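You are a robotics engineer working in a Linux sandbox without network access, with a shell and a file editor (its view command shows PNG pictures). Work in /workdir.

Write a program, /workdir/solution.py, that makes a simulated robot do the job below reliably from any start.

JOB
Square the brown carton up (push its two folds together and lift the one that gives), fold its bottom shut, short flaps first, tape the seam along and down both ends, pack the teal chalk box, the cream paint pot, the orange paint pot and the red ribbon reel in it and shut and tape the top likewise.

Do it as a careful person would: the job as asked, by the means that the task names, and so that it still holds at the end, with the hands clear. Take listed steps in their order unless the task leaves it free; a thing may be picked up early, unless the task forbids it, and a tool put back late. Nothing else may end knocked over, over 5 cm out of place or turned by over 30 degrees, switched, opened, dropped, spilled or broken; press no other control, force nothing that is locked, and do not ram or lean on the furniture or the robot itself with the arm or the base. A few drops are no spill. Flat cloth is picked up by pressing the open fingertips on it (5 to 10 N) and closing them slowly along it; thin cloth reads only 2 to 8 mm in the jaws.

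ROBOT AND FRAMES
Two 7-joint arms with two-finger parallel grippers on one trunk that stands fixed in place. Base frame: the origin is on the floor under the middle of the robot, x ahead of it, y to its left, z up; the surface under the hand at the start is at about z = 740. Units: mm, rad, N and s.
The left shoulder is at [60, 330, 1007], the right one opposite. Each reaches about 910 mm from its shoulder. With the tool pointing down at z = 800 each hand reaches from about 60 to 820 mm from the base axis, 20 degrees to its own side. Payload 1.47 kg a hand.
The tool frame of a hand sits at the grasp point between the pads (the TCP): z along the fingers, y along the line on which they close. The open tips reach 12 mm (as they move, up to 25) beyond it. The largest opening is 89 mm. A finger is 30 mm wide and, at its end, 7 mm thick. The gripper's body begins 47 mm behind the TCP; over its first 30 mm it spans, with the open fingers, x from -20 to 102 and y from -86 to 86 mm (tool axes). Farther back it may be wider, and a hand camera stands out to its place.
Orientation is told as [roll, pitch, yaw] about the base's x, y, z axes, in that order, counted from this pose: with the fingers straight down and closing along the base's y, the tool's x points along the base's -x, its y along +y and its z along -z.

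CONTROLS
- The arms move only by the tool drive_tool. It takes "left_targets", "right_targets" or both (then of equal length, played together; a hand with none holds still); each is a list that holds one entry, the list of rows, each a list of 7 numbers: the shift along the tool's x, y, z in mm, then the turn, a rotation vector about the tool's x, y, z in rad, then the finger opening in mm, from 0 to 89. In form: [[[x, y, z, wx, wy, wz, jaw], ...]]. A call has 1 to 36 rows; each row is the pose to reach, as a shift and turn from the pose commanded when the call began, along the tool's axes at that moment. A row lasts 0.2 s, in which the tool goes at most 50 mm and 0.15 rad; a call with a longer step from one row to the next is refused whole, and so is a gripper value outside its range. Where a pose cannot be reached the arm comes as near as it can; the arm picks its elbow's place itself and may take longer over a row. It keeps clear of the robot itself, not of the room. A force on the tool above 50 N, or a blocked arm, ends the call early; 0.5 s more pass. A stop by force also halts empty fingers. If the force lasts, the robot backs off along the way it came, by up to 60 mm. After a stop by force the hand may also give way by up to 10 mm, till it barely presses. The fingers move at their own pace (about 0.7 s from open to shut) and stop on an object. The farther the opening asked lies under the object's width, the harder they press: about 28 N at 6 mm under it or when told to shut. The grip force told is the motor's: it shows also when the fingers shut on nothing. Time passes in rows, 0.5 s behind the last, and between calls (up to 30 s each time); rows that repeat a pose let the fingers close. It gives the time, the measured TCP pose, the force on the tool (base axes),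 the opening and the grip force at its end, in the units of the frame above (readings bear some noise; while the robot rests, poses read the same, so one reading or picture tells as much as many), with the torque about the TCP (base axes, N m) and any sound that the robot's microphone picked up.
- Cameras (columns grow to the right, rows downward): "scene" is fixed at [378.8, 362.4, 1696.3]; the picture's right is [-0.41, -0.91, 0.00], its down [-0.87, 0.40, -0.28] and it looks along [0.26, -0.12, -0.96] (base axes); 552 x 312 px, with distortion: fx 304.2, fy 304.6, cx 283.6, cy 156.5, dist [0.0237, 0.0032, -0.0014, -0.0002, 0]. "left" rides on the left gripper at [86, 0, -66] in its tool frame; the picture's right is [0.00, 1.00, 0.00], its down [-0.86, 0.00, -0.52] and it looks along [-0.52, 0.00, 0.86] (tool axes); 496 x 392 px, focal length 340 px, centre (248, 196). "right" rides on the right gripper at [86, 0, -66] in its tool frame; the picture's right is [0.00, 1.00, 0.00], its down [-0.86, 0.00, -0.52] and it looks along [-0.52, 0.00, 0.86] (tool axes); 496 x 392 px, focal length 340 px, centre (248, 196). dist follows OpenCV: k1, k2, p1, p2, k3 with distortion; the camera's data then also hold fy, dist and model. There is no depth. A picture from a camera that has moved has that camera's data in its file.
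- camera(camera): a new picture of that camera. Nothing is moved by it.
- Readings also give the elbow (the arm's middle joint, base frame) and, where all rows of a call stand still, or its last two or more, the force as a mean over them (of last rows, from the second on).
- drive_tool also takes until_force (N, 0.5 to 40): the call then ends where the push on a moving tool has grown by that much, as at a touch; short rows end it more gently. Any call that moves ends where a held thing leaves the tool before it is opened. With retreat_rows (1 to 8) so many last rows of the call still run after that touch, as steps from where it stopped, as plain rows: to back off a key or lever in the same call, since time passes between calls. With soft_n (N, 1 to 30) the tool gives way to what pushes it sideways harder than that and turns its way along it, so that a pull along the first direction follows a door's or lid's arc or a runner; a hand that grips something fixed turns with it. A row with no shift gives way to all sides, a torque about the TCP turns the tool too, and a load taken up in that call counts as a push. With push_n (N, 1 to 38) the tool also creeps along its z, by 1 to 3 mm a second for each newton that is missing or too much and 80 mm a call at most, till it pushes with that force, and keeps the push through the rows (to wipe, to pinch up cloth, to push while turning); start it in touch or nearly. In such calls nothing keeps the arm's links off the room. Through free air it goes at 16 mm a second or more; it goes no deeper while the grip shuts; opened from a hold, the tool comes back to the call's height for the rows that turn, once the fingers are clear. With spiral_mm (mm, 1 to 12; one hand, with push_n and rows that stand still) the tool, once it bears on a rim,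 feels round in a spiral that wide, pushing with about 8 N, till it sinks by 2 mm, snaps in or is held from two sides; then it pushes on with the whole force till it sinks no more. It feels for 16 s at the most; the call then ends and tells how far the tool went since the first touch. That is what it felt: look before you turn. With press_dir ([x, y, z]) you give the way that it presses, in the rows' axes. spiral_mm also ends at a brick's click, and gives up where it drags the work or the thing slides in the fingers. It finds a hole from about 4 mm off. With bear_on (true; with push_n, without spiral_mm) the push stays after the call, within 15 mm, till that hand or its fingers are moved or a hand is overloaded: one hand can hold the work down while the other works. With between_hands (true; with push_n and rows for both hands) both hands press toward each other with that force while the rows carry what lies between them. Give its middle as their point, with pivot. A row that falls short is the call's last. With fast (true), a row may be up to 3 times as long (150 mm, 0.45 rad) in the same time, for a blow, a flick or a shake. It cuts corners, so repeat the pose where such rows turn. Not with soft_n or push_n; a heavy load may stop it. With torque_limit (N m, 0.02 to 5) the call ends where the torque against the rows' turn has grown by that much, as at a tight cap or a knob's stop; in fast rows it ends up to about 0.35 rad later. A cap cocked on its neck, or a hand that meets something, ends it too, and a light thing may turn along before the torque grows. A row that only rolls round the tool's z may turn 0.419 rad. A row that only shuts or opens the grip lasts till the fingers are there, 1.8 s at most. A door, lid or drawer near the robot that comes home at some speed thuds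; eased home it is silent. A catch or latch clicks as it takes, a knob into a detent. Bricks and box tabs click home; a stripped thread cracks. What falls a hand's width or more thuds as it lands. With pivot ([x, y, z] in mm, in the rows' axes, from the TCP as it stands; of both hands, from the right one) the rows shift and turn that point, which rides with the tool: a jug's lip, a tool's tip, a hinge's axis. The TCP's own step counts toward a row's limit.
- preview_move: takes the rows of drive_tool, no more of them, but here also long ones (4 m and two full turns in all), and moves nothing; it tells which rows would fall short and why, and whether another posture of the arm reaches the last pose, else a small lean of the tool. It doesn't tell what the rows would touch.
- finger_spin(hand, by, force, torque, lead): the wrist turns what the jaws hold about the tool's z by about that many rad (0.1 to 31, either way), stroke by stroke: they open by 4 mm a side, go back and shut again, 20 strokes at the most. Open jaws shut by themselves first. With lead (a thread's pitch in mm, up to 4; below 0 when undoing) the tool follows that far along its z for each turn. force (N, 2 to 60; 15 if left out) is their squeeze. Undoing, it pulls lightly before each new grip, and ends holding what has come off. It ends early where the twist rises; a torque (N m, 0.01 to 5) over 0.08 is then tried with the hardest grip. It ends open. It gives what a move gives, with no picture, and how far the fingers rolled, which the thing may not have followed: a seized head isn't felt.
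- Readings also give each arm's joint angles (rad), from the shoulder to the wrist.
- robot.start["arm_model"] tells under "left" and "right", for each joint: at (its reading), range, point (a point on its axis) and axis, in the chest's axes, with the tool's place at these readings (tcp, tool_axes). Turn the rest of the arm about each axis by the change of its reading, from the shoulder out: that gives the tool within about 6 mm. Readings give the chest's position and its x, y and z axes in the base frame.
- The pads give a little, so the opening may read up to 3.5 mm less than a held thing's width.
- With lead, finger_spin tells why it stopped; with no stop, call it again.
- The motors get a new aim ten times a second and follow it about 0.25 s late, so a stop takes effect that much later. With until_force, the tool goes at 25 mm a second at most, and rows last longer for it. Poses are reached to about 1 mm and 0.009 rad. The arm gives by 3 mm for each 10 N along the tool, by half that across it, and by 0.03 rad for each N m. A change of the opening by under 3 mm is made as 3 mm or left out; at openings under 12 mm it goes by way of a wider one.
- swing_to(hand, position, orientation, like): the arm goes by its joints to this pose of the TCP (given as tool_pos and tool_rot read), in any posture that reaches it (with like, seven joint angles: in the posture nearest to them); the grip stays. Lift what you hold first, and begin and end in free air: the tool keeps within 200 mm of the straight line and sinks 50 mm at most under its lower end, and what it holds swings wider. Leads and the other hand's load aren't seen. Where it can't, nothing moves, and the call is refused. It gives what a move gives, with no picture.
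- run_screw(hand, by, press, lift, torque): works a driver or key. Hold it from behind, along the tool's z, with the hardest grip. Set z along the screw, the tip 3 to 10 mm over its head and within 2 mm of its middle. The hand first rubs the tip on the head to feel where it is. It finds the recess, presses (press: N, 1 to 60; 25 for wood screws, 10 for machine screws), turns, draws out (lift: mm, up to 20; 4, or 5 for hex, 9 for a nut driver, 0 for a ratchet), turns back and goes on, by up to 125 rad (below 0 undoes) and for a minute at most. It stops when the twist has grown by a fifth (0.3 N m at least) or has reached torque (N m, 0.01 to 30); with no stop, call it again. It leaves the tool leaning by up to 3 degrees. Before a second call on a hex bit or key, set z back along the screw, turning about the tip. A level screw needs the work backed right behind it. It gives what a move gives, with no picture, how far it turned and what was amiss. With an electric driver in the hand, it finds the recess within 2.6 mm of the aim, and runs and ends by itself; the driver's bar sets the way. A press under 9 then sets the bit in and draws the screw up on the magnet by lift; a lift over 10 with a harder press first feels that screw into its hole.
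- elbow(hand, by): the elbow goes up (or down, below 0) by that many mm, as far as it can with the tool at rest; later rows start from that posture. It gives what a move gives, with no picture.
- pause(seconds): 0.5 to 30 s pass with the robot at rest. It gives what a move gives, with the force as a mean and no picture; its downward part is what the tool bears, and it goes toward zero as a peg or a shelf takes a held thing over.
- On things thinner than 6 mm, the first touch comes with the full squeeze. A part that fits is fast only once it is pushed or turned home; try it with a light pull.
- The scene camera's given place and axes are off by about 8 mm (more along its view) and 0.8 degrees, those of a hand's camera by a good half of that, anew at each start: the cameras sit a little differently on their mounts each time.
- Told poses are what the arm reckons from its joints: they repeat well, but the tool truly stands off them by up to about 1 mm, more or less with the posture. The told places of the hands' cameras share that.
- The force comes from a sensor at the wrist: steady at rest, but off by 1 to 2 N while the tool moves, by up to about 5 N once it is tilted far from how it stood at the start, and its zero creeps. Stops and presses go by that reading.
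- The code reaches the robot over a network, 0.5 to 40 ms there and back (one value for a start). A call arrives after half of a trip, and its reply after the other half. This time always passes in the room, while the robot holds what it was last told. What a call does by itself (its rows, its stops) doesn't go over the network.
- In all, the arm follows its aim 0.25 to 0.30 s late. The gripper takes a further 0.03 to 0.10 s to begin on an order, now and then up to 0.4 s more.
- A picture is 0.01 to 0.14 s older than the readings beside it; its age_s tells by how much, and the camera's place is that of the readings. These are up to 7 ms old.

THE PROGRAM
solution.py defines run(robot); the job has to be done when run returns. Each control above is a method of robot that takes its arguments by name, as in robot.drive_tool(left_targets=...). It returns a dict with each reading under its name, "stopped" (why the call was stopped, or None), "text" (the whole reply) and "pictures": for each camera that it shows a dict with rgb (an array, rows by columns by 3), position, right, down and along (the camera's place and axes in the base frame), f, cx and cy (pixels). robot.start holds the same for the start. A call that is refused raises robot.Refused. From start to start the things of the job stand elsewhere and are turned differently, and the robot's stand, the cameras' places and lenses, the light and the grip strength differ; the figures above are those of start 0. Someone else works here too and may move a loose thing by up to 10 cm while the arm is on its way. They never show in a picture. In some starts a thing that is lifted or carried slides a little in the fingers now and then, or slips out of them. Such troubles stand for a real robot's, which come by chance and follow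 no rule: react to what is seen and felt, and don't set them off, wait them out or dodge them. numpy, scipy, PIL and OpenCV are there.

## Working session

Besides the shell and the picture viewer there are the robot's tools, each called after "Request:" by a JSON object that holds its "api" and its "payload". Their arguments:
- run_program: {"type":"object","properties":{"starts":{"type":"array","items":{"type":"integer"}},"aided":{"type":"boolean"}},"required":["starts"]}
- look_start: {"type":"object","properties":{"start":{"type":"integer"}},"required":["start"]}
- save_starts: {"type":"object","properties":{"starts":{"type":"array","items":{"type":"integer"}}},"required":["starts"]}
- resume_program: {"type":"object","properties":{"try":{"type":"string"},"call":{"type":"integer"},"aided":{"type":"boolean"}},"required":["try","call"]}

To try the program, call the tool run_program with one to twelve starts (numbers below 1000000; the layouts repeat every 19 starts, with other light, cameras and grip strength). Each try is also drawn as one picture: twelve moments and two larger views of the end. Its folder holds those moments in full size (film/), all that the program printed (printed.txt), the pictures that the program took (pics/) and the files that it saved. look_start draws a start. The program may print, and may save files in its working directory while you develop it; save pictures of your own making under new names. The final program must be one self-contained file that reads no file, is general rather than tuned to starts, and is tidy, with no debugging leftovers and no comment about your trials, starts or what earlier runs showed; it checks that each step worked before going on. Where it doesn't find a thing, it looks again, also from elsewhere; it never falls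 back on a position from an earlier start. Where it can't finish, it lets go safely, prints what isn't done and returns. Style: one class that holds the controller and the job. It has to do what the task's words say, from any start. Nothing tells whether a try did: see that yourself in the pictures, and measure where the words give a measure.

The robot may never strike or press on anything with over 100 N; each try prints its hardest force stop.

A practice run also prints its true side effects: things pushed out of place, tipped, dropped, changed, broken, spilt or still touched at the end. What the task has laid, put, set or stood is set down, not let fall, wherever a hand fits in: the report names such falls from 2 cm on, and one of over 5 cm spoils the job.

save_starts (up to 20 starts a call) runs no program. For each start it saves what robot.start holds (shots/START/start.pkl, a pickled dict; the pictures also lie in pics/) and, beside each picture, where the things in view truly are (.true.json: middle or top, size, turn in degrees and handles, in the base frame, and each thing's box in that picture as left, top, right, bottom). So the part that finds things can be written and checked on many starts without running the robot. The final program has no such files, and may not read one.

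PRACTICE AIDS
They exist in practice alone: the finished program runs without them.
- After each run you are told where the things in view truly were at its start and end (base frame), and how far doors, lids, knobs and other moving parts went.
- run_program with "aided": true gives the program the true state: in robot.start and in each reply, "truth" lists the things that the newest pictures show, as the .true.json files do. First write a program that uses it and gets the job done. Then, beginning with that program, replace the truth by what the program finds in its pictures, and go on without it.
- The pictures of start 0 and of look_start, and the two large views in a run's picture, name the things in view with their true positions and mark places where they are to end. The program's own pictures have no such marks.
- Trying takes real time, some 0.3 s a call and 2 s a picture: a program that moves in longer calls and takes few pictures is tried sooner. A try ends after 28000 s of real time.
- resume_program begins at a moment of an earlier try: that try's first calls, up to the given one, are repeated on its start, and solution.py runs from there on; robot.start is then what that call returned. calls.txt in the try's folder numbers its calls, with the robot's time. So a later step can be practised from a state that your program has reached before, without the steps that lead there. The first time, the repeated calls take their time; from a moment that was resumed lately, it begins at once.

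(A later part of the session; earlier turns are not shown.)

Request:
{"api": "run_program", "payload": {"starts": [38,39,40,41,42,43,44,45,46,47], "aided": true}}

```text
start 38: the program ran to its end; ended at 1144 s after 478 calls; force stops 0; side effects: none; picture: runs/085_start38/film.png
truly, at the start (base frame, mm): brown carton middle [608.0, 136.0, 742.0], turned -73.0 degrees; teal chalk box middle [623.0, 425.0, 752.0], turned 69.0 degrees; brown carton inside top [567.0, 124.0, 818.0], turned -73.0 degrees; cream paint pot middle [721.0, 465.0, 767.0], turned -11.0 degrees; orange paint pot middle [546.0, 306.0, 767.0], turned -108.0 degrees; red ribbon reel middle [827.0, 406.0, 755.0], turned 65.0 degrees; brown carton back bottom flap middle [569.0, -32.0, 751.0], turned to 0.0 degrees (shut 90.0, open 0.0); brown carton front bottom flap middle [525.0, 111.0, 742.0], turned to 0.0 degrees (shut 90.0, open 0.0); brown carton left bottom flap middle [519.0, 146.0, 748.0], turned to 0.0 degrees (shut 90.0, open 0.0); brown carton back wall middle [652.0, -7.0, 751.0], turned to 178.0 degrees (shut 90.0, open 0.0); brown carton left wall middle [597.0, 170.0, 748.0], turned to 2.0 degrees (shut 90.0, open 0.0); red tape gun middle [603.0, -267.0, 769.0], turned 34.0 degrees; brown carton back top flap middle [734.0, 18.0, 751.0], turned to 0.0 degrees (shut 90.0, open 0.0); brown carton front top flap middle [690.0, 161.0, 742.0], turned to 0.0 degrees (shut 90.0, open 0.0); brown carton left top flap middle [676.0, 194.0, 748.0], turned to 0.0 degrees (shut 90.0, open 0.0)
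truly, at the end (base frame, mm): brown carton middle [493.0, -30.0, 790.0], turned 165.0 degrees; brown carton right top flap middle [441.0, 63.0, 834.0], turned to 90.0 degrees (shut 90.0, open 0.0); brown carton back top flap middle [522.0, 82.0, 838.0], turned to 90.3 degrees (shut 90.0, open 0.0); brown carton right wall middle [404.0, 73.0, 790.0], turned to 89.9 degrees (shut 90.0, open 0.0); brown carton back wall middle [532.0, 119.0, 790.0], turned to 90.1 degrees (shut 90.0, open 0.0); brown carton front top flap middle [503.0, 7.0, 838.0], turned to 90.2 degrees (shut 90.0, open 0.0); brown carton left top flap middle [584.0, 26.0, 834.0], turned to 90.0 degrees (shut 90.0, open 0.0); red rose pick middle [575.0, -457.0, 777.0], turned -27.0 degrees; orange pumpkin pick middle [578.0, -530.0, 782.0], turned 20.0 degrees; orange pumpkin pick middle [650.0, -458.0, 782.0], turned -121.0 degrees
truly, parts that move: brown carton back bottom flap turns from 90 (shut) to 0 (open) degrees: 0 at the start, 0 to 90.3 on the way, 90 at the end; brown carton front bottom flap turns from 90 (shut) to 0 (open) degrees: 0 at the start, -0.5 to 90.3 on the way, 90 at the end; brown carton left bottom flap turns from 90 (shut) to 0 (open) degrees: 0 at the start, 0 to 91.9 on the way, 89.7 at the end; brown carton back wall turns from 90 (shut) to 0 (open) degrees: 178 at the start, 45.1 to 178 on the way, 90.1 at the end; brown carton left wall turns from 90 (shut) to 0 (open) degrees: 2 at the start, 2 to 134.9 on the way, 89.9 at the end; brown carton back top flap turns from 90 (shut) to 0 (open) degrees: 0 at the start, -0.2 to 90.3 on the way, 90.3 at the end; brown carton front top flap turns from 90 (shut) to 0 (open) degrees: 0 at the start, -1.6 to 90.3 on the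 way, 90.2 at the end; brown carton left top flap turns from 90 (shut) to 0 (open) degrees: 0 at the start, 0 to 90.5 on the way, 90 at the end

start 39: the program ran to its end; ended at 1051 s after 436 calls; force stops 0; side effects: none; picture: runs/085_start39/film.png
truly, at the start (base frame, mm): brown carton middle [499.0, 70.0, 742.0], turned -94.0 degrees; teal chalk box middle [579.0, 355.0, 752.0], turned 55.0 degrees; brown carton inside top [457.0, 73.0, 819.0], turned -94.0 degrees; cream paint pot middle [490.0, 285.0, 767.0], turned 79.0 degrees; orange paint pot middle [388.0, 333.0, 767.0], turned 154.0 degrees; red ribbon reel middle [592.0, 251.0, 755.0], turned 109.0 degrees; brown carton back wall middle [487.0, -80.0, 751.0], turned to 178.0 degrees (shut 90.0, open 0.0); brown carton back bottom flap middle [401.0, -73.0, 751.0], turned to 0.0 degrees (shut 90.0, open 0.0); brown carton back top flap middle [573.0, -86.0, 751.0], turned to 0.0 degrees (shut 90.0, open 0.0); brown carton front bottom flap middle [413.0, 76.0, 742.0], turned to -0.0 degrees (shut 90.0, open 0.0); brown carton left wall middle [502.0, 105.0, 748.0], turned to 2.0 degrees (shut 90.0, open 0.0); brown carton left bottom flap middle [420.0, 111.0, 748.0], turned to 0.0 degrees (shut 90.0, open 0.0); brown carton front top flap middle [585.0, 63.0, 742.0], turned to -0.0 degrees (shut 90.0, open 0.0); brown carton left top flap middle [584.0, 98.0, 748.0], turned to 0.0 degrees (shut 90.0, open 0.0); red tape gun middle [459.0, -300.0, 769.0], turned 14.0 degrees; carton leaflet middle [784.0, 4.0, 873.0], turned -85.0 degrees
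truly, at the end (base frame, mm): brown carton middle [424.0, 15.0, 790.0], turned 166.0 degrees; brown carton back top flap middle [451.0, 127.0, 838.0], turned to 90.3 degrees (shut 90.0, open 0.0); brown carton right top flap middle [371.0, 108.0, 834.0], turned to 90.0 degrees (shut 90.0, open 0.0); brown carton back wall middle [460.0, 164.0, 790.0], turned to 90.4 degrees (shut 90.0, open 0.0); brown carton front top flap middle [433.0, 52.0, 838.0], turned to 90.2 degrees (shut 90.0, open 0.0); brown carton left top flap middle [513.0, 72.0, 834.0], turned to 90.0 degrees (shut 90.0, open 0.0); brown carton right wall middle [333.0, 117.0, 790.0], turned to 89.6 degrees (shut 90.0, open 0.0); red tape gun middle [466.0, -303.0, 769.0], turned 14.0 degrees; red rose pick middle [425.0, -507.0, 777.0], turned -27.0 degrees; brown carton left wall middle [551.0, 63.0, 790.0], turned to 89.6 degrees (shut 90.0, open 0.0); orange pumpkin pick middle [500.0, -508.0, 782.0], turned -121.0 degrees; yellow taper candle middle [572.0, -508.0, 807.0], turned -90.0 degrees; orange pumpkin pick middle [428.0, -580.0, 782.0], turned 20.0 degrees; green hydrangea pick middle [500.0, -580.0, 783.0], turned 67.0 degrees
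truly, parts that move: brown carton back wall turns from 90 (shut) to 0 (open) degrees: 178 at the start, 45 to 178 on the way, 90.4 at the end; brown carton back bottom flap turns from 90 (shut) to 0 (open) degrees: 0 at the start, 0 to 90.3 on the way, 90 at the end; brown carton back top flap turns from 90 (shut) to 0 (open) degrees: 0 at the start, -0.2 to 90.3 on the way, 90.3 at the end; brown carton front bottom flap turns from 90 (shut) to 0 (open) degrees: -0 at the start, -0 to 90.3 on the way, 90 at the end; brown carton left wall turns from 90 (shut) to 0 (open) degrees: 2 at the start, 2 to 135 on the way, 89.6 at the end; brown carton left bottom flap turns from 90 (shut) to 0 (open) degrees: 0 at the start, 0 to 91.6 on the way, 89.7 at the end; brown carton front top flap turns from 90 (shut) to 0 (open) degrees: -0 at the start, -0.7 to 90.3 on the way, 90.2 at the end; brown carton left top flap turns from 90 (shut) to 0 (open) degrees: 0 at the start, 0 to 90.9 on the way, 90 at the end

start 40: the program ran to its end; ended at 1062 s after 430 calls; force stops 0; side effects: none; picture: runs/085_start40/film.png
truly, at the start (base frame, mm): brown carton middle [534.0, 191.0, 742.0], turned -115.0 degrees; teal chalk box middle [580.0, 453.0, 752.0], turned 9.0 degrees; brown carton inside top [496.0, 209.0, 818.0], turned -115.0 degrees; cream paint pot middle [467.0, 432.0, 767.0], turned 45.0 degrees; orange paint pot middle [435.0, 521.0, 767.0], turned -61.0 degrees; red ribbon reel middle [687.0, 488.0, 755.0], turned 72.0 degrees; brown carton back wall middle [471.0, 55.0, 751.0], turned to 178.0 degrees (shut 90.0, open 0.0); brown carton right wall middle [457.0, 23.0, 744.0], turned to 2.0 degrees (shut 90.0, open 0.0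); brown carton back top flap middle [550.0, 19.0, 751.0], turned to 0.0 degrees (shut 90.0, open 0.0); brown carton back bottom flap middle [393.0, 91.0, 751.0], turned to 0.0 degrees (shut 90.0, open 0.0); brown carton right top flap middle [532.0, -11.0, 744.0], turned to -0.0 degrees (shut 90.0, open 0.0); brown carton right bottom flap middle [382.0, 58.0, 744.0], turned to -0.0 degrees (shut 90.0, open 0.0); brown carton front top flap middle [612.0, 155.0, 742.0], turned to 0.0 degrees (shut 90.0, open 0.0); brown carton front bottom flap middle [455.0, 227.0, 742.0], turned to 0.0 degrees (shut 90.0, open 0.0); brown carton left wall middle [548.0, 223.0, 748.0], turned to 2.0 degrees (shut 90.0, open 0.0); brown carton left top flap middle [623.0, 189.0, 748.0], turned to 0.0 degrees (shut 90.0, open 0.0)
truly, at the end (base frame, mm): brown carton middle [438.0, -32.0, 790.0], turned 166.0 degrees; brown carton back top flap middle [467.0, 80.0, 838.0], turned to 90.3 degrees (shut 90.0, open 0.0); brown carton right top flap middle [386.0, 61.0, 834.0], turned to 90.0 degrees (shut 90.0, open 0.0); red rose pick middle [475.0, -407.0, 777.0], turned -27.0 degrees; brown carton back wall middle [476.0, 117.0, 790.0], turned to 90.1 degrees (shut 90.0, open 0.0); red tape gun middle [497.0, -232.0, 769.0], turned 13.0 degrees; brown carton right wall middle [349.0, 70.0, 790.0], turned to 89.9 degrees (shut 90.0, open 0.0); brown carton front top flap middle [448.0, 5.0, 838.0], turned to 90.2 degrees (shut 90.0, open 0.0); brown carton left top flap middle [529.0, 25.0, 834.0], turned to 90.0 degrees (shut 90.0, open 0.0); orange pumpkin pick middle [550.0, -408.0, 782.0], turned -121.0 degrees; orange pumpkin pick middle [478.0, -480.0, 782.0], turned 20.0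 degrees; green hydrangea pick middle [550.0, -480.0, 783.0], turned 67.0 degrees; yellow taper candle middle [622.0, -408.0, 807.0], turned -90.0 degrees; white rose pick middle [480.0, -552.0, 777.0], turned -168.0 degrees; brown carton left wall middle [566.0, 16.0, 790.0], turned to 89.9 degrees (shut 90.0, open 0.0); brass candle cup middle [400.0, -535.0, 757.0], turned -90.0 degrees
truly, parts that move: brown carton back wall turns from 90 (shut) to 0 (open) degrees: 178 at the start, 45 to 178 on the way, 90.1 at the end; brown carton right wall turns from 90 (shut) to 0 (open) degrees: 2 at the start, 2 to 135 on the way, 89.9 at the end; brown carton back top flap turns from 90 (shut) to 0 (open) degrees: 0 at the start, -1.1 to 90.3 on the way, 90.3 at the end; brown carton back bottom flap turns from 90 (shut) to 0 (open) degrees: 0 at the start, 0 to 90.3 on the way, 90 at the end; brown carton right top flap turns from 90 (shut) to 0 (open) degrees: -0 at the start, -0 to 90 on the way, 90 at the end; brown carton right bottom flap turns from 90 (shut) to 0 (open) degrees: -0 at the start, -0 to 91.6 on the way, 89.7 at the end; brown carton front top flap turns from 90 (shut) to 0 (open) degrees: 0 at the start, -1.7 to 90.3 on the way, 90.2 at the end; brown carton front bottom flap turns from 90 (shut) to 0 (open) degrees: 0 at the start, -0.5 to 90.3 on the way, 90 at the end

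start 41: the program ran to its end; ended at 1044 s after 430 calls; force stops 0; side effects: none; picture: runs/085_start41/film.png
truly, at the start (base frame, mm): teal chalk box middle [585.0, 427.0, 752.0], turned 61.0 degrees; brown carton inside top [568.0, 120.0, 819.0], turned -166.0 degrees; cream paint pot middle [346.0, 259.0, 767.0], turned 24.0 degrees; orange paint pot middle [693.0, 366.0, 767.0], turned 165.0 degrees; red ribbon reel middle [492.0, 366.0, 755.0], turned 3.0 degrees; brown carton back top flap middle [454.0, -42.0, 751.0], turned to 0.0 degrees (shut 90.0, open 0.0); brown carton back wall middle [433.0, 42.0, 751.0], turned to 178.0 degrees (shut 90.0, open 0.0); brown carton back bottom flap middle [411.0, 126.0, 751.0], turned to 0.0 degrees (shut 90.0, open 0.0); brown carton front top flap middle [599.0, -4.0, 742.0], turned to -0.0 degrees (shut 90.0, open 0.0); brown carton right bottom flap middle [378.0, 113.0, 744.0], turned to -0.0 degrees (shut 90.0, open 0.0); brown carton left top flap middle [633.0, 8.0, 748.0], turned to 0.0 degrees (shut 90.0, open 0.0); brown carton left wall middle [612.0, 88.0, 748.0], turned to 2.0 degrees (shut 90.0, open 0.0); brown carton front bottom flap middle [557.0, 163.0, 742.0], turned to -0.0 degrees (shut 90.0, open 0.0); brown carton left bottom flap middle [592.0, 168.0, 748.0], turned to 0.0 degrees (shut 90.0, open 0.0); red tape gun middle [519.0, -296.0, 769.0], turned 10.0 degrees; carton leaflet middle [824.0, 25.0, 873.0], turned -90.0 degrees
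truly, at the end (base frame, mm): brown carton middle [469.0, -15.0, 790.0], turned 166.0 degrees; brown carton right top flap middle [417.0, 77.0, 834.0], turned to 90.0 degrees (shut 90.0, open 0.0); brown carton back top flap middle [498.0, 96.0, 838.0], turned to 90.3 degrees (shut 90.0, open 0.0); brown carton back wall middle [508.0, 133.0, 790.0], turned to 89.9 degrees (shut 90.0, open 0.0); brown carton right wall middle [380.0, 87.0, 790.0], turned to 90.1 degrees (shut 90.0, open 0.0); brown carton front top flap middle [479.0, 22.0, 838.0], turned to 90.3 degrees (shut 90.0, open 0.0); red tape gun middle [524.0, -294.0, 769.0], turned 9.0 degrees; brown carton left top flap middle [560.0, 41.0, 834.0], turned to 90.0 degrees (shut 90.0, open 0.0); red rose pick middle [475.0, -507.0, 777.0], turned -27.0 degrees; orange pumpkin pick middle [550.0, -508.0, 782.0], turned -121.0 degrees; brown carton left wall middle [597.0, 31.0, 790.0], turned to 90.1 degrees (shut 90.0, open 0.0); orange pumpkin pick middle [478.0, -580.0, 782.0], turned 20.0 degrees; yellow taper candle middle [622.0, -508.0, 807.0], turned -90.0 degrees
truly, parts that move: brown carton back top flap turns from 90 (shut) to 0 (open) degrees: 0 at the start, 0 to 90.3 on the way, 90.3 at the end; brown carton back wall turns from 90 (shut) to 0 (open) degrees: 178 at the start, 45.1 to 178 on the way, 89.9 at the end; brown carton back bottom flap turns from 90 (shut) to 0 (open) degrees: 0 at the start, 0 to 90.3 on the way, 90 at the end; brown carton front top flap turns from 90 (shut) to 0 (open) degrees: -0 at the start, -0.6 to 90.3 on the way, 90.3 at the end; brown carton right bottom flap turns from 90 (shut) to 0 (open) degrees: -0 at the start, -0 to 92.2 on the way, 89.7 at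 the end; brown carton left top flap turns from 90 (shut) to 0 (open) degrees: 0 at the start, 0 to 90.9 on the way, 90 at the end; brown carton left wall turns from 90 (shut) to 0 (open) degrees: 2 at the start, 2 to 134.9 on the way, 90.1 at the end; brown carton front bottom flap turns from 90 (shut) to 0 (open) degrees: -0 at the start, -0.4 to 90.3 on the way, 90 at the end

start 42: the program ran to its end; ended at 966 s after 400 calls; force stops 0; side effects: none; picture: runs/085_start42/film.png
truly, at the start (base frame, mm): teal chalk box middle [490.0, 272.0, 752.0], turned -6.0 degrees; brown carton inside top [462.0, 67.0, 819.0], turned -127.0 degrees; cream paint pot middle [356.0, 326.0, 767.0], turned -21.0 degrees; orange paint pot middle [438.0, 367.0, 767.0], turned -102.0 degrees; red ribbon reel middle [629.0, 274.0, 755.0], turned 124.0 degrees; brown carton back wall middle [406.0, -78.0, 751.0], turned to 178.0 degrees (shut 90.0, open 0.0); brown carton left wall middle [517.0, 69.0, 748.0], turned to 2.0 degrees (shut 90.0, open 0.0); brown carton back top flap middle [474.0, -130.0, 751.0], turned to 0.0 degrees (shut 90.0, open 0.0); brown carton front top flap middle [565.0, -11.0, 742.0], turned to -0.0 degrees (shut 90.0, open 0.0); brown carton back bottom flap middle [337.0, -26.0, 751.0], turned to 0.0 degrees (shut 90.0, open 0.0); brown carton left top flap middle [583.0, 20.0, 748.0], turned to 0.0 degrees (shut 90.0, open 0.0); brown carton front bottom flap middle [427.0, 93.0, 742.0], turned to -0.0 degrees (shut 90.0, open 0.0); brown carton left bottom flap middle [451.0, 119.0, 748.0], turned to 0.0 degrees (shut 90.0, open 0.0); red tape gun middle [535.0, -307.0, 769.0], turned 0.0 degrees; carton leaflet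 middle [845.0, 17.0, 873.0], turned -97.0 degrees
truly, at the end (base frame, mm): brown carton middle [484.0, -30.0, 790.0], turned 166.0 degrees; brown carton right top flap middle [432.0, 63.0, 834.0], turned to 90.0 degrees (shut 90.0, open 0.0); brown carton back top flap middle [513.0, 82.0, 838.0], turned to 90.3 degrees (shut 90.0, open 0.0); brown carton back wall middle [522.0, 119.0, 790.0], turned to 90.1 degrees (shut 90.0, open 0.0); brown carton right wall middle [395.0, 73.0, 790.0], turned to 89.9 degrees (shut 90.0, open 0.0); brown carton front top flap middle [493.0, 7.0, 838.0], turned to 90.3 degrees (shut 90.0, open 0.0); red tape gun middle [540.0, -309.0, 769.0], turned 0.0 degrees; red rose pick middle [475.0, -507.0, 777.0], turned -27.0 degrees; orange pumpkin pick middle [550.0, -508.0, 782.0], turned -121.0 degrees; orange pumpkin pick middle [478.0, -580.0, 782.0], turned 20.0 degrees; yellow taper candle middle [622.0, -508.0, 807.0], turned -90.0 degrees
truly, parts that move: brown carton back wall turns from 90 (shut) to 0 (open) degrees: 178 at the start, 45.1 to 178 on the way, 90.1 at the end; brown carton left wall turns from 90 (shut) to 0 (open) degrees: 2 at the start, 2 to 134.9 on the way, 89.9 at the end; brown carton back top flap turns from 90 (shut) to 0 (open) degrees: 0 at the start, -0.2 to 90.3 on the way, 90.3 at the end; brown carton front top flap turns from 90 (shut) to 0 (open) degrees: -0 at the start, -1.7 to 90.3 on the way, 90.3 at the end; brown carton back bottom flap turns from 90 (shut) to 0 (open) degrees: 0 at the start, 0 to 90.3 on the way, 90 at the end; brown carton left top flap turns from 90 (shut) to 0 (open) degrees: 0 at the start, 0 to 90.7 on the way, 90 at the end; brown carton front bottom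 flap turns from 90 (shut) to 0 (open) degrees: -0 at the start, -0.3 to 90.3 on the way, 90 at the end; brown carton left bottom flap turns from 90 (shut) to 0 (open) degrees: 0 at the start, 0 to 91.4 on the way, 89.7 at the end

start 43: the program ran to its end; ended at 997 s after 401 calls; force stops 0; side effects: none; picture: runs/085_start43/film.png
truly, at the start (base frame, mm): brown carton middle [512.0, 179.0, 742.0], turned -85.0 degrees; teal chalk box middle [620.0, 452.0, 752.0], turned -66.0 degrees; brown carton inside top [470.0, 176.0, 818.0], turned -85.0 degrees; cream paint pot middle [602.0, 356.0, 767.0], turned -179.0 degrees; orange paint pot middle [526.0, 394.0, 767.0], turned 123.0 degrees; red ribbon reel middle [751.0, 451.0, 755.0], turned -144.0 degrees; brown carton back bottom flap middle [438.0, 23.0, 751.0], turned to 0.0 degrees (shut 90.0, open 0.0); brown carton back wall middle [524.0, 30.0, 751.0], turned to 178.0 degrees (shut 90.0, open 0.0); brown carton front bottom flap middle [426.0, 173.0, 742.0], turned to 0.0 degrees (shut 90.0, open 0.0); brown carton back top flap middle [610.0, 37.0, 751.0], turned to 0.0 degrees (shut 90.0, open 0.0); brown carton left bottom flap middle [427.0, 208.0, 748.0], turned to 0.0 degrees (shut 90.0, open 0.0); brown carton left wall middle [509.0, 214.0, 748.0], turned to 2.0 degrees (shut 90.0, open 0.0); brown carton front top flap middle [598.0, 186.0, 742.0], turned to 0.0 degrees (shut 90.0, open 0.0); brown carton left top flap middle [591.0, 221.0, 748.0], turned to 0.0 degrees (shut 90.0, open 0.0); red tape gun middle [582.0, -225.0, 769.0], turned 19.0 degrees
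truly, at the end (base frame, mm): brown carton middle [495.0, -32.0, 790.0], turned 166.0 degrees; brown carton right top flap middle [442.0, 60.0, 834.0], turned to 90.0 degrees (shut 90.0, open 0.0); brown carton back top flap middle [523.0, 80.0, 838.0], turned to 90.3 degrees (shut 90.0, open 0.0); brown carton right wall middle [405.0, 69.0, 790.0], turned to 90.1 degrees (shut 90.0, open 0.0); brown carton back wall middle [532.0, 117.0, 790.0], turned to 89.9 degrees (shut 90.0, open 0.0); brown carton front top flap middle [504.0, 5.0, 838.0], turned to 90.2 degrees (shut 90.0, open 0.0); red rose pick middle [575.0, -407.0, 777.0], turned -27.0 degrees; brown carton left top flap middle [585.0, 25.0, 834.0], turned to 90.0 degrees (shut 90.0, open 0.0); red tape gun middle [581.0, -228.0, 769.0], turned 18.0 degrees; orange pumpkin pick middle [578.0, -480.0, 782.0], turned 20.0 degrees; orange pumpkin pick middle [650.0, -408.0, 782.0], turned -121.0 degrees; brass candle cup middle [500.0, -535.0, 757.0], turned -90.0 degrees
truly, parts that move: brown carton back bottom flap turns from 90 (shut) to 0 (open) degrees: 0 at the start, -0.4 to 90.3 on the way, 90 at the end; brown carton back wall turns from 90 (shut) to 0 (open) degrees: 178 at the start, 45 to 178 on the way, 89.9 at the end; brown carton front bottom flap turns from 90 (shut) to 0 (open) degrees: 0 at the start, -0.7 to 90.3 on the way, 90 at the end; brown carton back top flap turns from 90 (shut) to 0 (open) degrees: 0 at the start, -0.3 to 90.3 on the way, 90.3 at the end; brown carton left bottom flap turns from 90 (shut) to 0 (open) degrees: 0 at the start, 0 to 90 on the way, 89.7 at the end; brown carton left wall turns from 90 (shut) to 0 (open) degrees: 2 at the start, 2 to 135 on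 the way, 90.1 at the end; brown carton front top flap turns from 90 (shut) to 0 (open) degrees: 0 at the start, -2.2 to 90.3 on the way, 90.2 at the end; brown carton left top flap turns from 90 (shut) to 0 (open) degrees: 0 at the start, 0 to 90.8 on the way, 90 at the end

start 44: the program ran to its end; ended at 1006 s after 408 calls; force stops 0; side effects: none; picture: runs/085_start44/film.png
truly, at the start (base frame, mm): brown carton middle [580.0, 205.0, 742.0], turned -93.0 degrees; teal chalk box middle [624.0, 497.0, 752.0], turned -98.0 degrees; brown carton inside top [538.0, 207.0, 818.0], turned -93.0 degrees; cream paint pot middle [508.0, 376.0, 767.0], turned -168.0 degrees; orange paint pot middle [625.0, 383.0, 767.0], turned 107.0 degrees; red ribbon reel middle [731.0, 390.0, 755.0], turned -39.0 degrees; brown carton back bottom flap middle [485.0, 60.0, 751.0], turned to 0.0 degrees (shut 90.0, open 0.0); brown carton back wall middle [571.0, 55.0, 751.0], turned to 178.0 degrees (shut 90.0, open 0.0); red tape gun middle [581.0, -146.0, 769.0], turned 7.0 degrees; brown carton back top flap middle [658.0, 50.0, 751.0], turned to 0.0 degrees (shut 90.0, open 0.0); brown carton front bottom flap middle [494.0, 209.0, 742.0], turned to 0.0 degrees (shut 90.0, open 0.0); brown carton left bottom flap middle [499.0, 244.0, 748.0], turned to 0.0 degrees (shut 90.0, open 0.0); brown carton left wall middle [582.0, 240.0, 748.0], turned to 2.0 degrees (shut 90.0, open 0.0); brown carton front top flap middle [666.0, 200.0, 742.0], turned to 0.0 degrees (shut 90.0, open 0.0); brown carton left top flap middle [664.0, 235.0, 748.0], turned to 0.0 degrees (shut 90.0, open 0.0); carton leaflet middle [884.0, 112.0, 873.0], turned -92.0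 degrees
truly, at the end (base frame, mm): brown carton middle [480.0, -2.0, 790.0], turned 167.0 degrees; brown carton right top flap middle [426.0, 90.0, 834.0], turned to 90.0 degrees (shut 90.0, open 0.0); brown carton back top flap middle [507.0, 110.0, 838.0], turned to 90.3 degrees (shut 90.0, open 0.0); brown carton back wall middle [516.0, 148.0, 790.0], turned to 90.1 degrees (shut 90.0, open 0.0); brown carton right wall middle [389.0, 99.0, 790.0], turned to 89.9 degrees (shut 90.0, open 0.0); brown carton front top flap middle [489.0, 35.0, 838.0], turned to 90.2 degrees (shut 90.0, open 0.0); brown carton left top flap middle [570.0, 56.0, 834.0], turned to 90.0 degrees (shut 90.0, open 0.0); red rose pick middle [575.0, -407.0, 777.0], turned -27.0 degrees; orange pumpkin pick middle [578.0, -480.0, 782.0], turned 20.0 degrees; red tape gun middle [585.0, -150.0, 769.0], turned 7.0 degrees; brown carton left wall middle [607.0, 47.0, 790.0], turned to 89.9 degrees (shut 90.0, open 0.0); orange pumpkin pick middle [650.0, -408.0, 782.0], turned -121.0 degrees; brass candle cup middle [500.0, -535.0, 757.0], turned -90.0 degrees
truly, parts that move: brown carton back bottom flap turns from 90 (shut) to 0 (open) degrees: 0 at the start, 0 to 90.3 on the way, 90 at the end; brown carton back wall turns from 90 (shut) to 0 (open) degrees: 178 at the start, 45.3 to 178 on the way, 90.1 at the end; brown carton back top flap turns from 90 (shut) to 0 (open) degrees: 0 at the start, -0.6 to 90.3 on the way, 90.3 at the end; brown carton front bottom flap turns from 90 (shut) to 0 (open) degrees: 0 at the start, -1 to 90.3 on the way, 90 at the end; brown carton left bottom flap turns from 90 (shut) to 0 (open) degrees: 0 at the start, 0 to 91.5 on the way, 89.7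 at the end; brown carton left wall turns from 90 (shut) to 0 (open) degrees: 2 at the start, 2 to 134.7 on the way, 89.9 at the end; brown carton front top flap turns from 90 (shut) to 0 (open) degrees: 0 at the start, -2 to 90.3 on the way, 90.2 at the end; brown carton left top flap turns from 90 (shut) to 0 (open) degrees: 0 at the start, 0 to 90.1 on the way, 90 at the end

start 45: the program ran to its end; ended at 1246 s after 544 calls; force stops 0; side effects: none; picture: runs/085_start45/film.png
truly, at the start (base frame, mm): brown carton middle [597.0, 123.0, 742.0], turned -65.0 degrees; teal chalk box middle [709.0, 372.0, 752.0], turned 17.0 degrees; brown carton inside top [558.0, 106.0, 818.0], turned -65.0 degrees; cream paint pot middle [572.0, 372.0, 767.0], turned 65.0 degrees; orange paint pot middle [621.0, 454.0, 767.0], turned 97.0 degrees; red ribbon reel middle [763.0, 468.0, 755.0], turned -59.0 degrees; brown carton front bottom flap middle [518.0, 87.0, 742.0], turned to 0.0 degrees (shut 90.0, open 0.0); brown carton back bottom flap middle [581.0, -49.0, 751.0], turned to 0.0 degrees (shut 90.0, open 0.0); brown carton left bottom flap middle [507.0, 121.0, 748.0], turned to 0.0 degrees (shut 90.0, open 0.0); brown carton left wall middle [582.0, 155.0, 748.0], turned to 2.0 degrees (shut 90.0, open 0.0); brown carton back wall middle [659.0, -13.0, 751.0], turned to 178.0 degrees (shut 90.0, open 0.0); brown carton left top flap middle [657.0, 190.0, 748.0], turned to 0.0 degrees (shut 90.0, open 0.0)
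truly, at the end (base frame, mm): brown carton middle [534.0, -2.0, 790.0], turned 170.0 degrees; brown carton right top flap middle [475.0, 87.0, 834.0], turned to 90.0 degrees (shut 90.0, open 0.0); brown carton back top flap middle [554.0, 112.0, 838.0], turned to 90.3 degrees (shut 90.0, open 0.0); brown carton right wall middle [438.0, 94.0, 790.0], turned to 89.9 degrees (shut 90.0, open 0.0); brown carton back wall middle [561.0, 150.0, 790.0], turned to 90.1 degrees (shut 90.0, open 0.0); brown carton front top flap middle [541.0, 36.0, 838.0], turned to 90.2 degrees (shut 90.0, open 0.0); brown carton left top flap middle [620.0, 61.0, 834.0], turned to 90.0 degrees (shut 90.0, open 0.0); red rose pick middle [625.0, -457.0, 777.0], turned -27.0 degrees
truly, parts that move: brown carton front bottom flap turns from 90 (shut) to 0 (open) degrees: 0 at the start, -1.3 to 90.3 on the way, 90 at the end; brown carton back bottom flap turns from 90 (shut) to 0 (open) degrees: 0 at the start, -0.6 to 90.3 on the way, 90 at the end; brown carton left bottom flap turns from 90 (shut) to 0 (open) degrees: 0 at the start, 0 to 90 on the way, 89.7 at the end; brown carton left wall turns from 90 (shut) to 0 (open) degrees: 2 at the start, 2 to 134.9 on the way, 89.9 at the end; brown carton back wall turns from 90 (shut) to 0 (open) degrees: 178 at the start, 45.1 to 178 on the way, 90.1 at the end; brown carton left top flap turns from 90 (shut) to 0 (open) degrees: 0 at the start, 0 to 90.6 on the way, 90 at the end; brown carton back top flap turns from 90 (shut) to 0 (open) degrees: 0 at the start, -0.8 to 90.3 on the way, 90.3 at the end; brown carton front top flap turns from 90 (shut) to 0 (open) degrees: 0 at the start, -3 to 90.3 on the way, 90.2 at the end

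start 46: the program ran to its end; ended at 979 s after 401 calls; force stops 0; side effects: none; picture: runs/085_start46/film.png
truly, at the start (base frame, mm): brown carton middle [588.0, 56.0, 742.0], turned -110.0 degrees; teal chalk box middle [679.0, 376.0, 752.0], turned 40.0 degrees; brown carton inside top [548.0, 71.0, 818.0], turned -110.0 degrees; cream paint pot middle [463.0, 251.0, 767.0], turned -128.0 degrees; orange paint pot middle [546.0, 353.0, 767.0], turned -134.0 degrees; red ribbon reel middle [670.0, 224.0, 755.0], turned -6.0 degrees; brown carton back bottom flap middle [454.0, -54.0, 751.0], turned to 0.0 degrees (shut 90.0, open 0.0); brown carton back wall middle [535.0, -84.0, 751.0], turned to 178.0 degrees (shut 90.0, open 0.0); brown carton back top flap middle [616.0, -114.0, 751.0], turned to 0.0 degrees (shut 90.0, open 0.0); brown carton front bottom flap middle [507.0, 87.0, 742.0], turned to 0.0 degrees (shut 90.0, open 0.0); brown carton left bottom flap middle [523.0, 118.0, 748.0], turned to 0.0 degrees (shut 90.0, open 0.0); brown carton left wall middle [600.0, 89.0, 748.0], turned to 2.0 degrees (shut 90.0, open 0.0); brown carton front top flap middle [669.0, 26.0, 742.0], turned to 0.0 degrees (shut 90.0, open 0.0); brown carton left top flap middle [677.0, 60.0, 748.0], turned to 0.0 degrees (shut 90.0, open 0.0); red tape gun middle [700.0, -286.0, 769.0], turned 2.0 degrees
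truly, at the end (base frame, mm): brown carton middle [492.0, -31.0, 790.0], turned 166.0 degrees; brown carton right top flap middle [439.0, 61.0, 834.0], turned to 90.0 degrees (shut 90.0, open 0.0); brown carton back top flap middle [520.0, 80.0, 838.0], turned to 90.3 degrees (shut 90.0, open 0.0); brown carton right wall middle [403.0, 71.0, 790.0], turned to 89.9 degrees (shut 90.0, open 0.0); brown carton back wall middle [530.0, 117.0, 790.0], turned to 90.1 degrees (shut 90.0, open 0.0); brown carton front top flap middle [501.0, 6.0, 838.0], turned to 90.2 degrees (shut 90.0, open 0.0); brown carton left top flap middle [582.0, 25.0, 834.0], turned to 90.0 degrees (shut 90.0, open 0.0); red rose pick middle [575.0, -507.0, 777.0], turned -27.0 degrees
truly, parts that move: brown carton back bottom flap turns from 90 (shut) to 0 (open) degrees: 0 at the start, 0 to 90.3 on the way, 90 at the end; brown carton back wall turns from 90 (shut) to 0 (open) degrees: 178 at the start, 45.1 to 178 on the way, 90.1 at the end; brown carton back top flap turns from 90 (shut) to 0 (open) degrees: 0 at the start, -0.2 to 90.3 on the way, 90.3 at the end; brown carton front bottom flap turns from 90 (shut) to 0 (open) degrees: 0 at the start, -1.6 to 90.3 on the way, 90 at the end; brown carton left bottom flap turns from 90 (shut) to 0 (open) degrees: 0 at the start, 0 to 91.5 on the way, 89.7 at the end; brown carton left wall turns from 90 (shut) to 0 (open) degrees: 2 at the start, 2 to 134.9 on the way, 89.9 at the end; brown carton front top flap turns from 90 (shut) to 0 (open) degrees: 0 at the start, -2 to 90.3 on the way, 90.2 at the end; brown carton left top flap turns from 90 (shut) to 0 (open) degrees: 0 at the start, 0 to 90.8 on the way, 90 at the end

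start 47: the program ran to its end; ended at 1073 s after 448 calls; force stops 0; side effects: none; picture: runs/085_start47/film.png
truly, at the start (base frame, mm): brown carton middle [517.0, 126.0, 742.0], turned -73.0 degrees; teal chalk box middle [580.0, 365.0, 752.0], turned -41.0 degrees; brown carton inside top [476.0, 114.0, 818.0], turned -73.0 degrees; cream paint pot middle [493.0, 488.0, 767.0], turned 61.0 degrees; orange paint pot middle [457.0, 347.0, 767.0], turned 48.0 degrees; red ribbon reel middle [688.0, 369.0, 755.0], turned 82.0 degrees; brown carton back wall middle [560.0, -17.0, 751.0], turned to 178.0 degrees (shut 90.0, open 0.0); brown carton back bottom flap middle [477.0, -42.0, 751.0], turned to 0.0 degrees (shut 90.0, open 0.0); brown carton back top flap middle [642.0, 7.0, 751.0], turned to 0.0 degrees (shut 90.0, open 0.0); brown carton front bottom flap middle [434.0, 102.0, 742.0], turned to 0.0 degrees (shut 90.0, open 0.0); brown carton left wall middle [507.0, 160.0, 748.0], turned to 2.0 degrees (shut 90.0, open 0.0); brown carton left bottom flap middle [428.0, 136.0, 748.0], turned to 0.0 degrees (shut 90.0, open 0.0); brown carton front top flap middle [599.0, 151.0, 742.0], turned to 0.0 degrees (shut 90.0, open 0.0); brown carton left top flap middle [586.0, 183.0, 748.0], turned to 0.0 degrees (shut 90.0, open 0.0); red tape gun middle [582.0, -243.0, 769.0], turned 8.0 degrees; carton leaflet middle [846.0, 78.0, 873.0], turned -82.0 degrees
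truly, at the end (base frame, mm): brown carton middle [476.0, -29.0, 790.0], turned 166.0 degrees; brown carton right top flap middle [423.0, 63.0, 834.0], turned to 90.0 degrees (shut 90.0, open 0.0); brown carton back top flap middle [504.0, 83.0, 838.0], turned to 90.3 degrees (shut 90.0, open 0.0); brown carton back wall middle [513.0, 120.0, 790.0], turned to 90.0 degrees (shut 90.0, open 0.0); brown carton right wall middle [386.0, 73.0, 790.0], turned to 90.0 degrees (shut 90.0, open 0.0); brown carton front top flap middle [485.0, 8.0, 838.0], turned to 90.2 degrees (shut 90.0, open 0.0); red rose pick middle [525.0, -457.0, 777.0], turned -27.0 degrees; brown carton left top flap middle [566.0, 28.0, 834.0], turned to 90.0 degrees (shut 90.0, open 0.0); red tape gun middle [584.0, -244.0, 769.0], turned 7.0 degrees; orange pumpkin pick middle [600.0, -458.0, 782.0], turned -121.0 degrees; orange pumpkin pick middle [528.0, -530.0, 782.0], turned 20.0 degrees
truly, parts that move: brown carton back wall turns from 90 (shut) to 0 (open) degrees: 178 at the start, 45 to 178 on the way, 90 at the end; brown carton back bottom flap turns from 90 (shut) to 0 (open) degrees: 0 at the start, 0 to 90.3 on the way, 90 at the end; brown carton back top flap turns from 90 (shut) to 0 (open) degrees: 0 at the start, -0.7 to 90.3 on the way, 90.3 at the end; brown carton front bottom flap turns from 90 (shut) to 0 (open) degrees: 0 at the start, 0 to 90.3 on the way, 90 at the end; brown carton left wall turns from 90 (shut) to 0 (open) degrees: 2 at the start, 2 to 135 on the way, 90 at the end; brown carton left bottom flap turns from 90 (shut) to 0 (open) degrees: 0 at the start, 0 to 91.8 on the way, 89.7 at the end; brown carton front top flap turns from 90 (shut) to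 0 (open) degrees: 0 at the start, -0.8 to 90.3 on the way, 90.2 at the end; brown carton left top flap turns from 90 (shut) to 0 (open) degrees: 0 at the start, 0 to 90.7 on the way, 90 at the end
```

```bash
cd /workdir; python3 dev/an.py 085 14 | cut -c1-190
```

```text
== 085_start38 [0.0,0.0,0.0] [1.0,1.0,1.0] [1.0,1.0,1.0] belied<=0.10 share>=0.61
 #8 SWING left [-3 -1 5 18 0 14 18] [ 2 -1 0 18 0 14 18] [ 0 -1 2 18 0 14 18]
#28 survey [630.3 64.7 -73. 2. ] 386.0 524.0 (848.0, 74.0, -8) err 2
#94 place_for_carton [511. 45. -14.]
 #179 tape<attempt l[440 62 941] F[-4.4 2.4 16.2] w34 r[ 650 -122 1066] F[ 2. -3. -5.6] w22 thud C[496 -31 864] y-13
#181 measure_seat RAISED Unfinished("the tape gun doesn't sit in the hand as it should") 0.04 0.00 C[496 -31 864] y-13
 #182 STOP let_go<attempt stopped in row 4 (left hand): the held thing left the tool; the commanded pose is now the 
#205 find tape gun [ 701.7 -202.1 34.4] tap[1 0 0] 0 (([ 701, -202, 769]), 34.0, 0)
#255 lay_tape ..r .r ...r r .rr rr r r ........r .r r ..srs q1=0.3
#352 find red ribbon reel [828.1 406.4 -0.6] red[1 0 0] (54, 54, 31) (([827, 406, 755]), 6
#456 lay_tape ..r r ...r r .rr rr r r ........r ..r r ...s q1=0.9
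 #462 SHORT put_gun_back<tape right row 20 (row 20: joint 1, 6 at its end (1 is at the shoulder); short by 7.0 mm and 0.07 rad)
 #463 SHORT put_gun_back<tape right row 1 (row 1: joint 1, 6 at its end (1 is at the shoulder); short by 4.0 mm and 0.035 rad)
 #469 SHORT unwind<unwind right row 1 (row 1: joint 7 at its end (1 is at the shoulder); short by 18.0 mm and 0.0 rad)
 #470 UNWIND right [ 27 -14 -15 11 17 -14 -31] [ 2 -5 0 21 0 15 2]
== 085_start39 [1.0,1.0,1.0] [1.0,1.0,1.0] belied<=0.06 share>=0.56
#26 survey [494.4 -4.6 -94.4 2. ] 238.0 472.0 (694.0, -8.0, 6) err 2
#89 place_for_carton [440. 90. -14.]
#213 lay_tape ..r .r ...r r .rr rr r r ........r ...r r ...s q1=0.8
 #254 STOP carry<turn_over stopped in row 9 (right hand): the held thing left the tool; the commanded pose is now the
#415 lay_tape ..r .r r ..r r .rr rr r r ........r ..r r ...s q1=0.8
== 085_start40 [1.0,1.0,1.0] [1.0,1.0,1.0] belied<=0.06 share>=0.55
#27 survey [ 501.5 122.7 -114.5 2. ] 286.0 574.0 (736.0, 34.0, 12) err 1
#75 place_for_carton [455. 45. -14.]
#192 lay_tape .r .r ...r r .r rr r r .......r ...r r ..srs q1=0.6
 #199 STOP put_gun_back<tape stopped in row 28 (right hand): the held thing left the tool; the commanded pose is now th
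#199 put_gun_back RAISED Slipped('the tape gun slipped out of the hand') 1.00 0.00 C[440 -32 864] y-13
#205 find tape gun [ 480.3 -279. 15.7] tap[-2 -1 0] 0 (([ 482, -278, 769]), 16.0, 0)
#207 find tape gun [ 480.6 -279.4 15.5] tap[-1 -1 -1] 0 (([ 482, -278, 769]), 16.0, 0)
#218 find tape gun [ 434.7 -191.3 14.9] tap[-1 -1 0] 0 (([ 436, -190, 769]), 15.0, 0)
#220 find tape gun [ 434.9 -191.4 14.9] tap[-1 -1 0] 0 (([ 436, -190, 769]), 15.0, 0)
#228 find tape gun [ 496.7 -232.5 13.3] tap[-1 -1 0] 0 (([ 498, -231, 769]), 13.0, 0)
#230 find tape gun [ 497. -232.4 13.3] tap[-1 -1 0] 0 (([ 498, -231, 769]), 13.0, 0)
#411 lay_tape ..r r ...r r .rr rr r r ........r ...r r ..s q1=0.8
#425 fc upright_carton [456.5 43.2 -14.6 89.2 90. 93. ] [0.55, 0.46, 0.55, 0.46] C[438 -32 790] y166
== 085_start41 [1.0,1.0,1.0] [1.0,1.0,1.0] belied<=0.08 share>=0.65
 #8 SWING left [-2 -1 4 18 0 14 18] [ 2 -1 1 18 0 14 18] [ 0 -1 2 18 0 14 18]
#25 survey [ 506.6 60.8 -165.8 2. ] 287.0 474.0 (734.0, 24.0, 0) err 2
#72 place_for_carton [485. 60. -14.]
#190 lay_tape ..r .r r ..r r .rr rr r r ........r .r r ...s q1=1.0
#247 find teal chalk box [586.1 427.2 61.7] tea[1 0 1] (88, 50, 24) (([585, 427, 752]), 61
#274 find cream paint pot [349. 257.5 0.1] cre[ 3 -1 0] (47, 47, 54) (([346, 259, 767]), 2
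#282 find cream paint pot [346.8 257.5 -0.7] cre[ 1 -2 0] (47, 47, 54) (([346, 259, 767]),
#286 find cream paint pot [349.1 257.3 -0.1] cre[ 3 -2 0] (47, 47, 54) (([346, 259, 767]),
#410 lay_tape ..r ..r ..r r r .rr rr r r .........r ...r r ..s q1=0.7
== 085_start42 [1.0,1.0,1.0] [1.0,1.0,1.0] belied<=0.07 share>=0.52
#27 survey [ 449.7 -18.9 -127. 2. ] 284.0 472.0 (755.0, 22.0, -6) err 1
#75 place_for_carton [500. 45. -14.]
#145 fc standing_tube [500.9 46.1 -13. 90.8 81.9 44.7] [0.52, 0.4, 0.52, 0.4] C[485 -31 864] y-13 bB=41 fB=46 lB=86 rB=87
#195 lay_tape .r ..r ..r r r .r rr r r ........r .r r ..s q1=0.6
#380 lay_tape ..r r r ..r r .rr rr r r ........r .r r ..s q1=0.6
== 085_start43 [1.0,1.0,1.0] [1.0,1.0,1.0] belied<=0.07 share>=0.45
#30 survey [517.6 104.1 -85.5 2. ] 386.0 572.0 (815.0, 92.0, 12) err 1
#60 place_for_carton [511. 45. -14.]
#178 lay_tape ..r .rr ...r r .rr rr r r ........r ..r r ..s q1=0.5
#183 measure_seat [-66.8 -17. -2. ] 46.9 1.00 true 46.3 [-63. -17.1 -2.4] [ 6 -3 -3 20 6 1
 #238 STOP put_in<pack stopped in row 7 (left hand): the held thing left the tool; the commanded pose is now the 
 #238 put_in<pack S l[620 452 969] F[-0.2 0.1 -0.3] w0 r[ 528 -157 1112] F[-0.1 0.2 1.3] w89 thud C[492 -30 790] y166
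#238 put_in RAISED Slipped('the teal chalk box slipped out of the hand') 0.06 0.01 C[492 -30 790] y166
#382 lay_tape ..r rr ...r r .rr rr r r .........r r r ...s q1=0.7
#396 fc upright_carton [513.4 42.2 -13.8 89.1 90. 92. ] [0.45, 0.41, 0.45, 0.41] C[495 -32 790] y166
== 085_start44 [1.0,1.0,1.0] [1.0,1.0,1.0] belied<=0.08 share>=0.62
#26 survey [576.1 128.7 -93. 2. ] 386.0 572.0 (794.0, 122.0, -2) err 3
#75 place_for_carton [496. 75. -14.]
#191 lay_tape ..r r r ..r r .rr rr r r ........r ...r r ...s q1=0.6
 #200 STOP put_gun_back<tape stopped in row 14 (right hand): the held thing left the tool; the commanded pose is now th
#245 find teal chalk box [623.8 495.8 82.5] tea[ 0 -1 0] (88, 50, 24) (([624, 497, 752]), 
#389 lay_tape ..r r ...r r .rr rr r r .......r ...r r ...s q1=0.7
== 085_start45 [0.0,0.0,0.0] [1.0,1.0,1.0] [1.0,1.0,1.0] belied<=0.26 share>=0.48
 #8 SWING left [-3 -1 5 18 0 14 18] [ 1 -1 2 18 0 14 18] [-1 -1 3 18 0 14 18]
 #11 SWING left [-1 -1 3 18 0 14 18] [ 3 -1 0 18 0 14 18] [ 1 -1 1 18 0 14 18]
#29 survey [628. 54.3 -65.4 2. ] 436.0 528.0 (895.0, 78.0, 0) err 1
#97 place_for_carton [546. 75. -10.]
 #124 SWING right [ 3 11 -1 4 6 18 10] [ 3 10 -4 4 8 18 9] [ 3 11 -1 4 6 18 10]
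 #183 STOP tape<attempt stopped in row 15 (right hand): the held thing left the tool; the commanded pose is now th
#183 tape RAISED Slipped('the tape gun slipped out of the hand') 0.01 0.01 C[537 0 864] y-5 bB=88 fB=87
#190 find tape gun [ 593.9 -210.5 -28. ] tap[1 0 0] 0 (([ 593, -210, 769]), -28.0, 0)
#192 find tape gun [ 593.7 -211.2 -28. ] tap[ 1 -1 0] 0 (([ 593, -210, 769]), -28.0, 0)
#201 find tape gun [ 712.9 -236.9 5.6] tap[ 1 -1 0] 0 (([ 712, -236, 769]), 6.0, 0)
#203 find tape gun [ 713. -236.6 5.6] tap[ 1 -1 0] 0 (([ 712, -236, 769]), 6.0, 0)
#209 check_carton RAISED Unfinished('the carton has been moved') 0.77 0.31 C[537 1 864] y-6 bB=51 fB=51 lB=87
#283 lay_tape ..r ..r ...r r .r rr r r ........r .r r ..s q1=0.5
 #315 SWING left [ 6 0 -3 16 1 16 20] [ 2 0 0 16 1 16 19] [ 6 0 -3 16 1 16 20]
== 085_start46 [1.0,1.0,1.0] [1.0,1.0,1.0] belied<=0.08 share>=0.55
 #8 SWING left [-2 -1 4 18 0 14 18] [ 1 -1 1 18 0 14 18] [ 0 -1 3 18 0 14 18]
#27 survey [ 561. -14.6 -110.4 2. ] 385.0 474.0 (823.0, 54.0, -4) err 3
#75 place_for_carton [510. 45. -14.]
 #120 SWING left [ 0 -1 3 16 1 16 20] [ 3 -1 0 16 1 16 20] [ 2 -1 1 16 1 16 20]
#195 lay_tape .r ..r r ..r r r r rr r r .........r ..r r ..s q1=0.6
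#380 lay_tape .r .rr ...r ..rr rr r r ........r r ..r r s q1=0.4
 #390 STOP put_gun_back<tape stopped in row 10 (right hand): the held thing left the tool; the commanded pose is now th
#396 fc upright_carton [510.2 42.5 -14.6 89.2 90. 92.7] [0.55, 0.4, 0.55, 0.4] C[492 -31 790] y166
== 085_start47 [1.0,1.0,1.0] [1.0,1.0,1.0] belied<=0.09 share>=0.66
 #13 SWING left [ 2 0 2 23 -1 7 4] [-1 0 5 23 -1 7 4] [ 2 0 2 23 -1 7 4]
#27 survey [539.1 55.4 -73.6 2. ] 337.0 526.0 (748.0, 136.0, 8) err 2
#76 place_for_carton [492. 45. -14.]
#193 lay_tape ..r r ...r r .rr rr r r .........r ..r r ..s q1=0.6
#261 find cream paint pot [493.8 489.9 -0.4] cre[1 2 0] (47, 47, 54) (([493, 488, 767]), 6
 #288 STOP put_in<pack stopped in row 21 (left hand): the held thing left the tool; the commanded pose is now the
#288 put_in RAISED Slipped('the orange paint pot slipped out of the hand') 0.35 0.00 C[473 -29 790] y166
#298 find orange paint pot [471.6 184.2 1.1] ora[1 0 0] (47, 47, 54) (([471, 184, 767]), -
 #305 STOP put_in<pack stopped in row 3 (left hand): the held thing left the tool; the commanded pose is now the 
#305 put_in RAISED Slipped('the orange paint pot slipped out of the hand') 0.42 0.46 C[473 -29 790] y166
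#329 find red ribbon reel [689.2 369.8 0.6] red[1 1 0] (54, 54, 31) (([688, 369, 755]), 82
#429 lay_tape ..r rr ...r r .rr rr r r ........r ...r r ..s q1=0.5
```

```bash
cd /workdir; sed -n '/^#16[0-9] take_gun/,/^#225/p' runs/085_start38/log.txt | cut -c1-170 | head -20; echo; awk -F'[# ]+' '/#4[2-7][0-9]/' runs/085_start38/log.txt | cut -c1-170; sed -n '456,472p' runs/085_start38/calls.txt | tr '\n' ';'; echo; python3 dev/an.py 085_start45 40 | tail -8 | cut -c1-170
```

```text
#422 hold_flaps C[491 -29 790] y165 t90 bB=90 bT=90 fB=90 fT=90 lT=90 rB=90 rT=90
#425 measure_seat [-56.3 -17.   -2.8] 43.7 1.00 true 43.2 [-53.7 -17.3  -3.9] [ 0  3  1 18  9  9 14]
  #456 lay_tape<tap  l[554  82 863] F[-0.7  0.6 11.3] w0 r[300 104 973] F[-3.1 -2.7 -5.1] w22 snap C[493 -30 790] y165 t90 bB=90 bT=90 fB=90 fT=90 lB=90 lT=90 lW=90 rT=90
#456 lay_tape ..r r ...r r .rr rr r r ........r ..r r ...s  q1=0.9
#461 measure_seat [-60.1 -17.   -3.9] 44.9 0.98 true 43.8 [-57.4 -17.3  -4.3] [ 22  -8 -13  17  26  -9  -6]
  #462 SHORT put_gun_back<tape right row 20 (row 20: joint 1, 6 at its end (1 is at the shoulder); short by 7.0 mm and 0.07 rad)
  #463 SHORT put_gun_back<tape right row 1 (row 1: joint 1, 6 at its end (1 is at the shoulder); short by 4.0 mm and 0.035 rad)
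#468 put_gun_back (array([ 706, -199,  769]), 34.0, 0)
  #469 SHORT unwind<unwind right row 1 (row 1: joint 7 at its end (1 is at the shoulder); short by 18.0 mm and 0.0 rad)
  #470 UNWIND right [ 27 -14 -15  11  17 -14 -31] [ 2 -5  0 21  0 15  2]
#473 find_carton upright_carton [514.1  44.2 -15.2  90.   90.   93.2] [0.61, 0.44, 0.61, 0.44] C[493 -30 790] y165 t90 bB=90 bT=90 fB=90 fT=90 lB=90 lT=90 lW=90 rT=90
#476 is_taped [1.0, 1.0, 1.0]
#476 tape OK
#476 let_go
456 1085.8 s drive_tool;457 1088.3 s drive_tool;458 1089.4 s drive_tool;459 1092.7 s drive_tool;460 1096.8 s drive_tool;461 1096.8 s camera;462 1101.6 s drive_tool;463 1103.1 s drive_tool;464 1104.0 s drive_tool;465 1111.8 s drive_tool;466 1114.7 s drive_tool;467 1117.6 s drive_tool;468 1119.3 s drive_tool;469 1120.1 s drive_tool;470 1125.2 s swing_to;471 1129.4 s drive_tool;472 1129.4 s camera;
 #417 STOP put_in<pack stopped in row 15 (left hand): the held thing left the tool; the commanded pose is now the
 #417 put_in<pack S l[ 655 253 1000] F[ 0.3 0. -0.3] w0 r[ 563 -126 1113] F[-0.6 0.1 0.2] w88 thud C[532 -1 790] y170
#417 put_in RAISED Slipped('the red ribbon reel slipped out of the hand') 0.25 0.00 C[532 -1 790] y170
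#428 find red ribbon reel [676.9 293.5 -0. ] red[ 1 -1 0] (54, 54, 31) (([676, 295, 755]),
 #518 SHORT lay_tape<tape right row 1 (row 1: the arm would meet the robot's body; short by 6.0 mm and 0.035 rad)
#518 lay_tape RAISED Unfinished("the tape gun didn't get along") 1.00 0.00 C[534 -2 790] y170
 #519 withdraw_gun l[585 113 862] F[-1.5 0.4 12.7] w0 r[ 278 126 1050] F[-0.5 -0.2 -3.5] w22 snap C[534 -2 790] y170
#538 fc upright_carton [548.1 73.5 -10.4 89.1 90. 92.5] [0.48, 0.46, 0.48, 0.46] C[534 -2 790] y170
```

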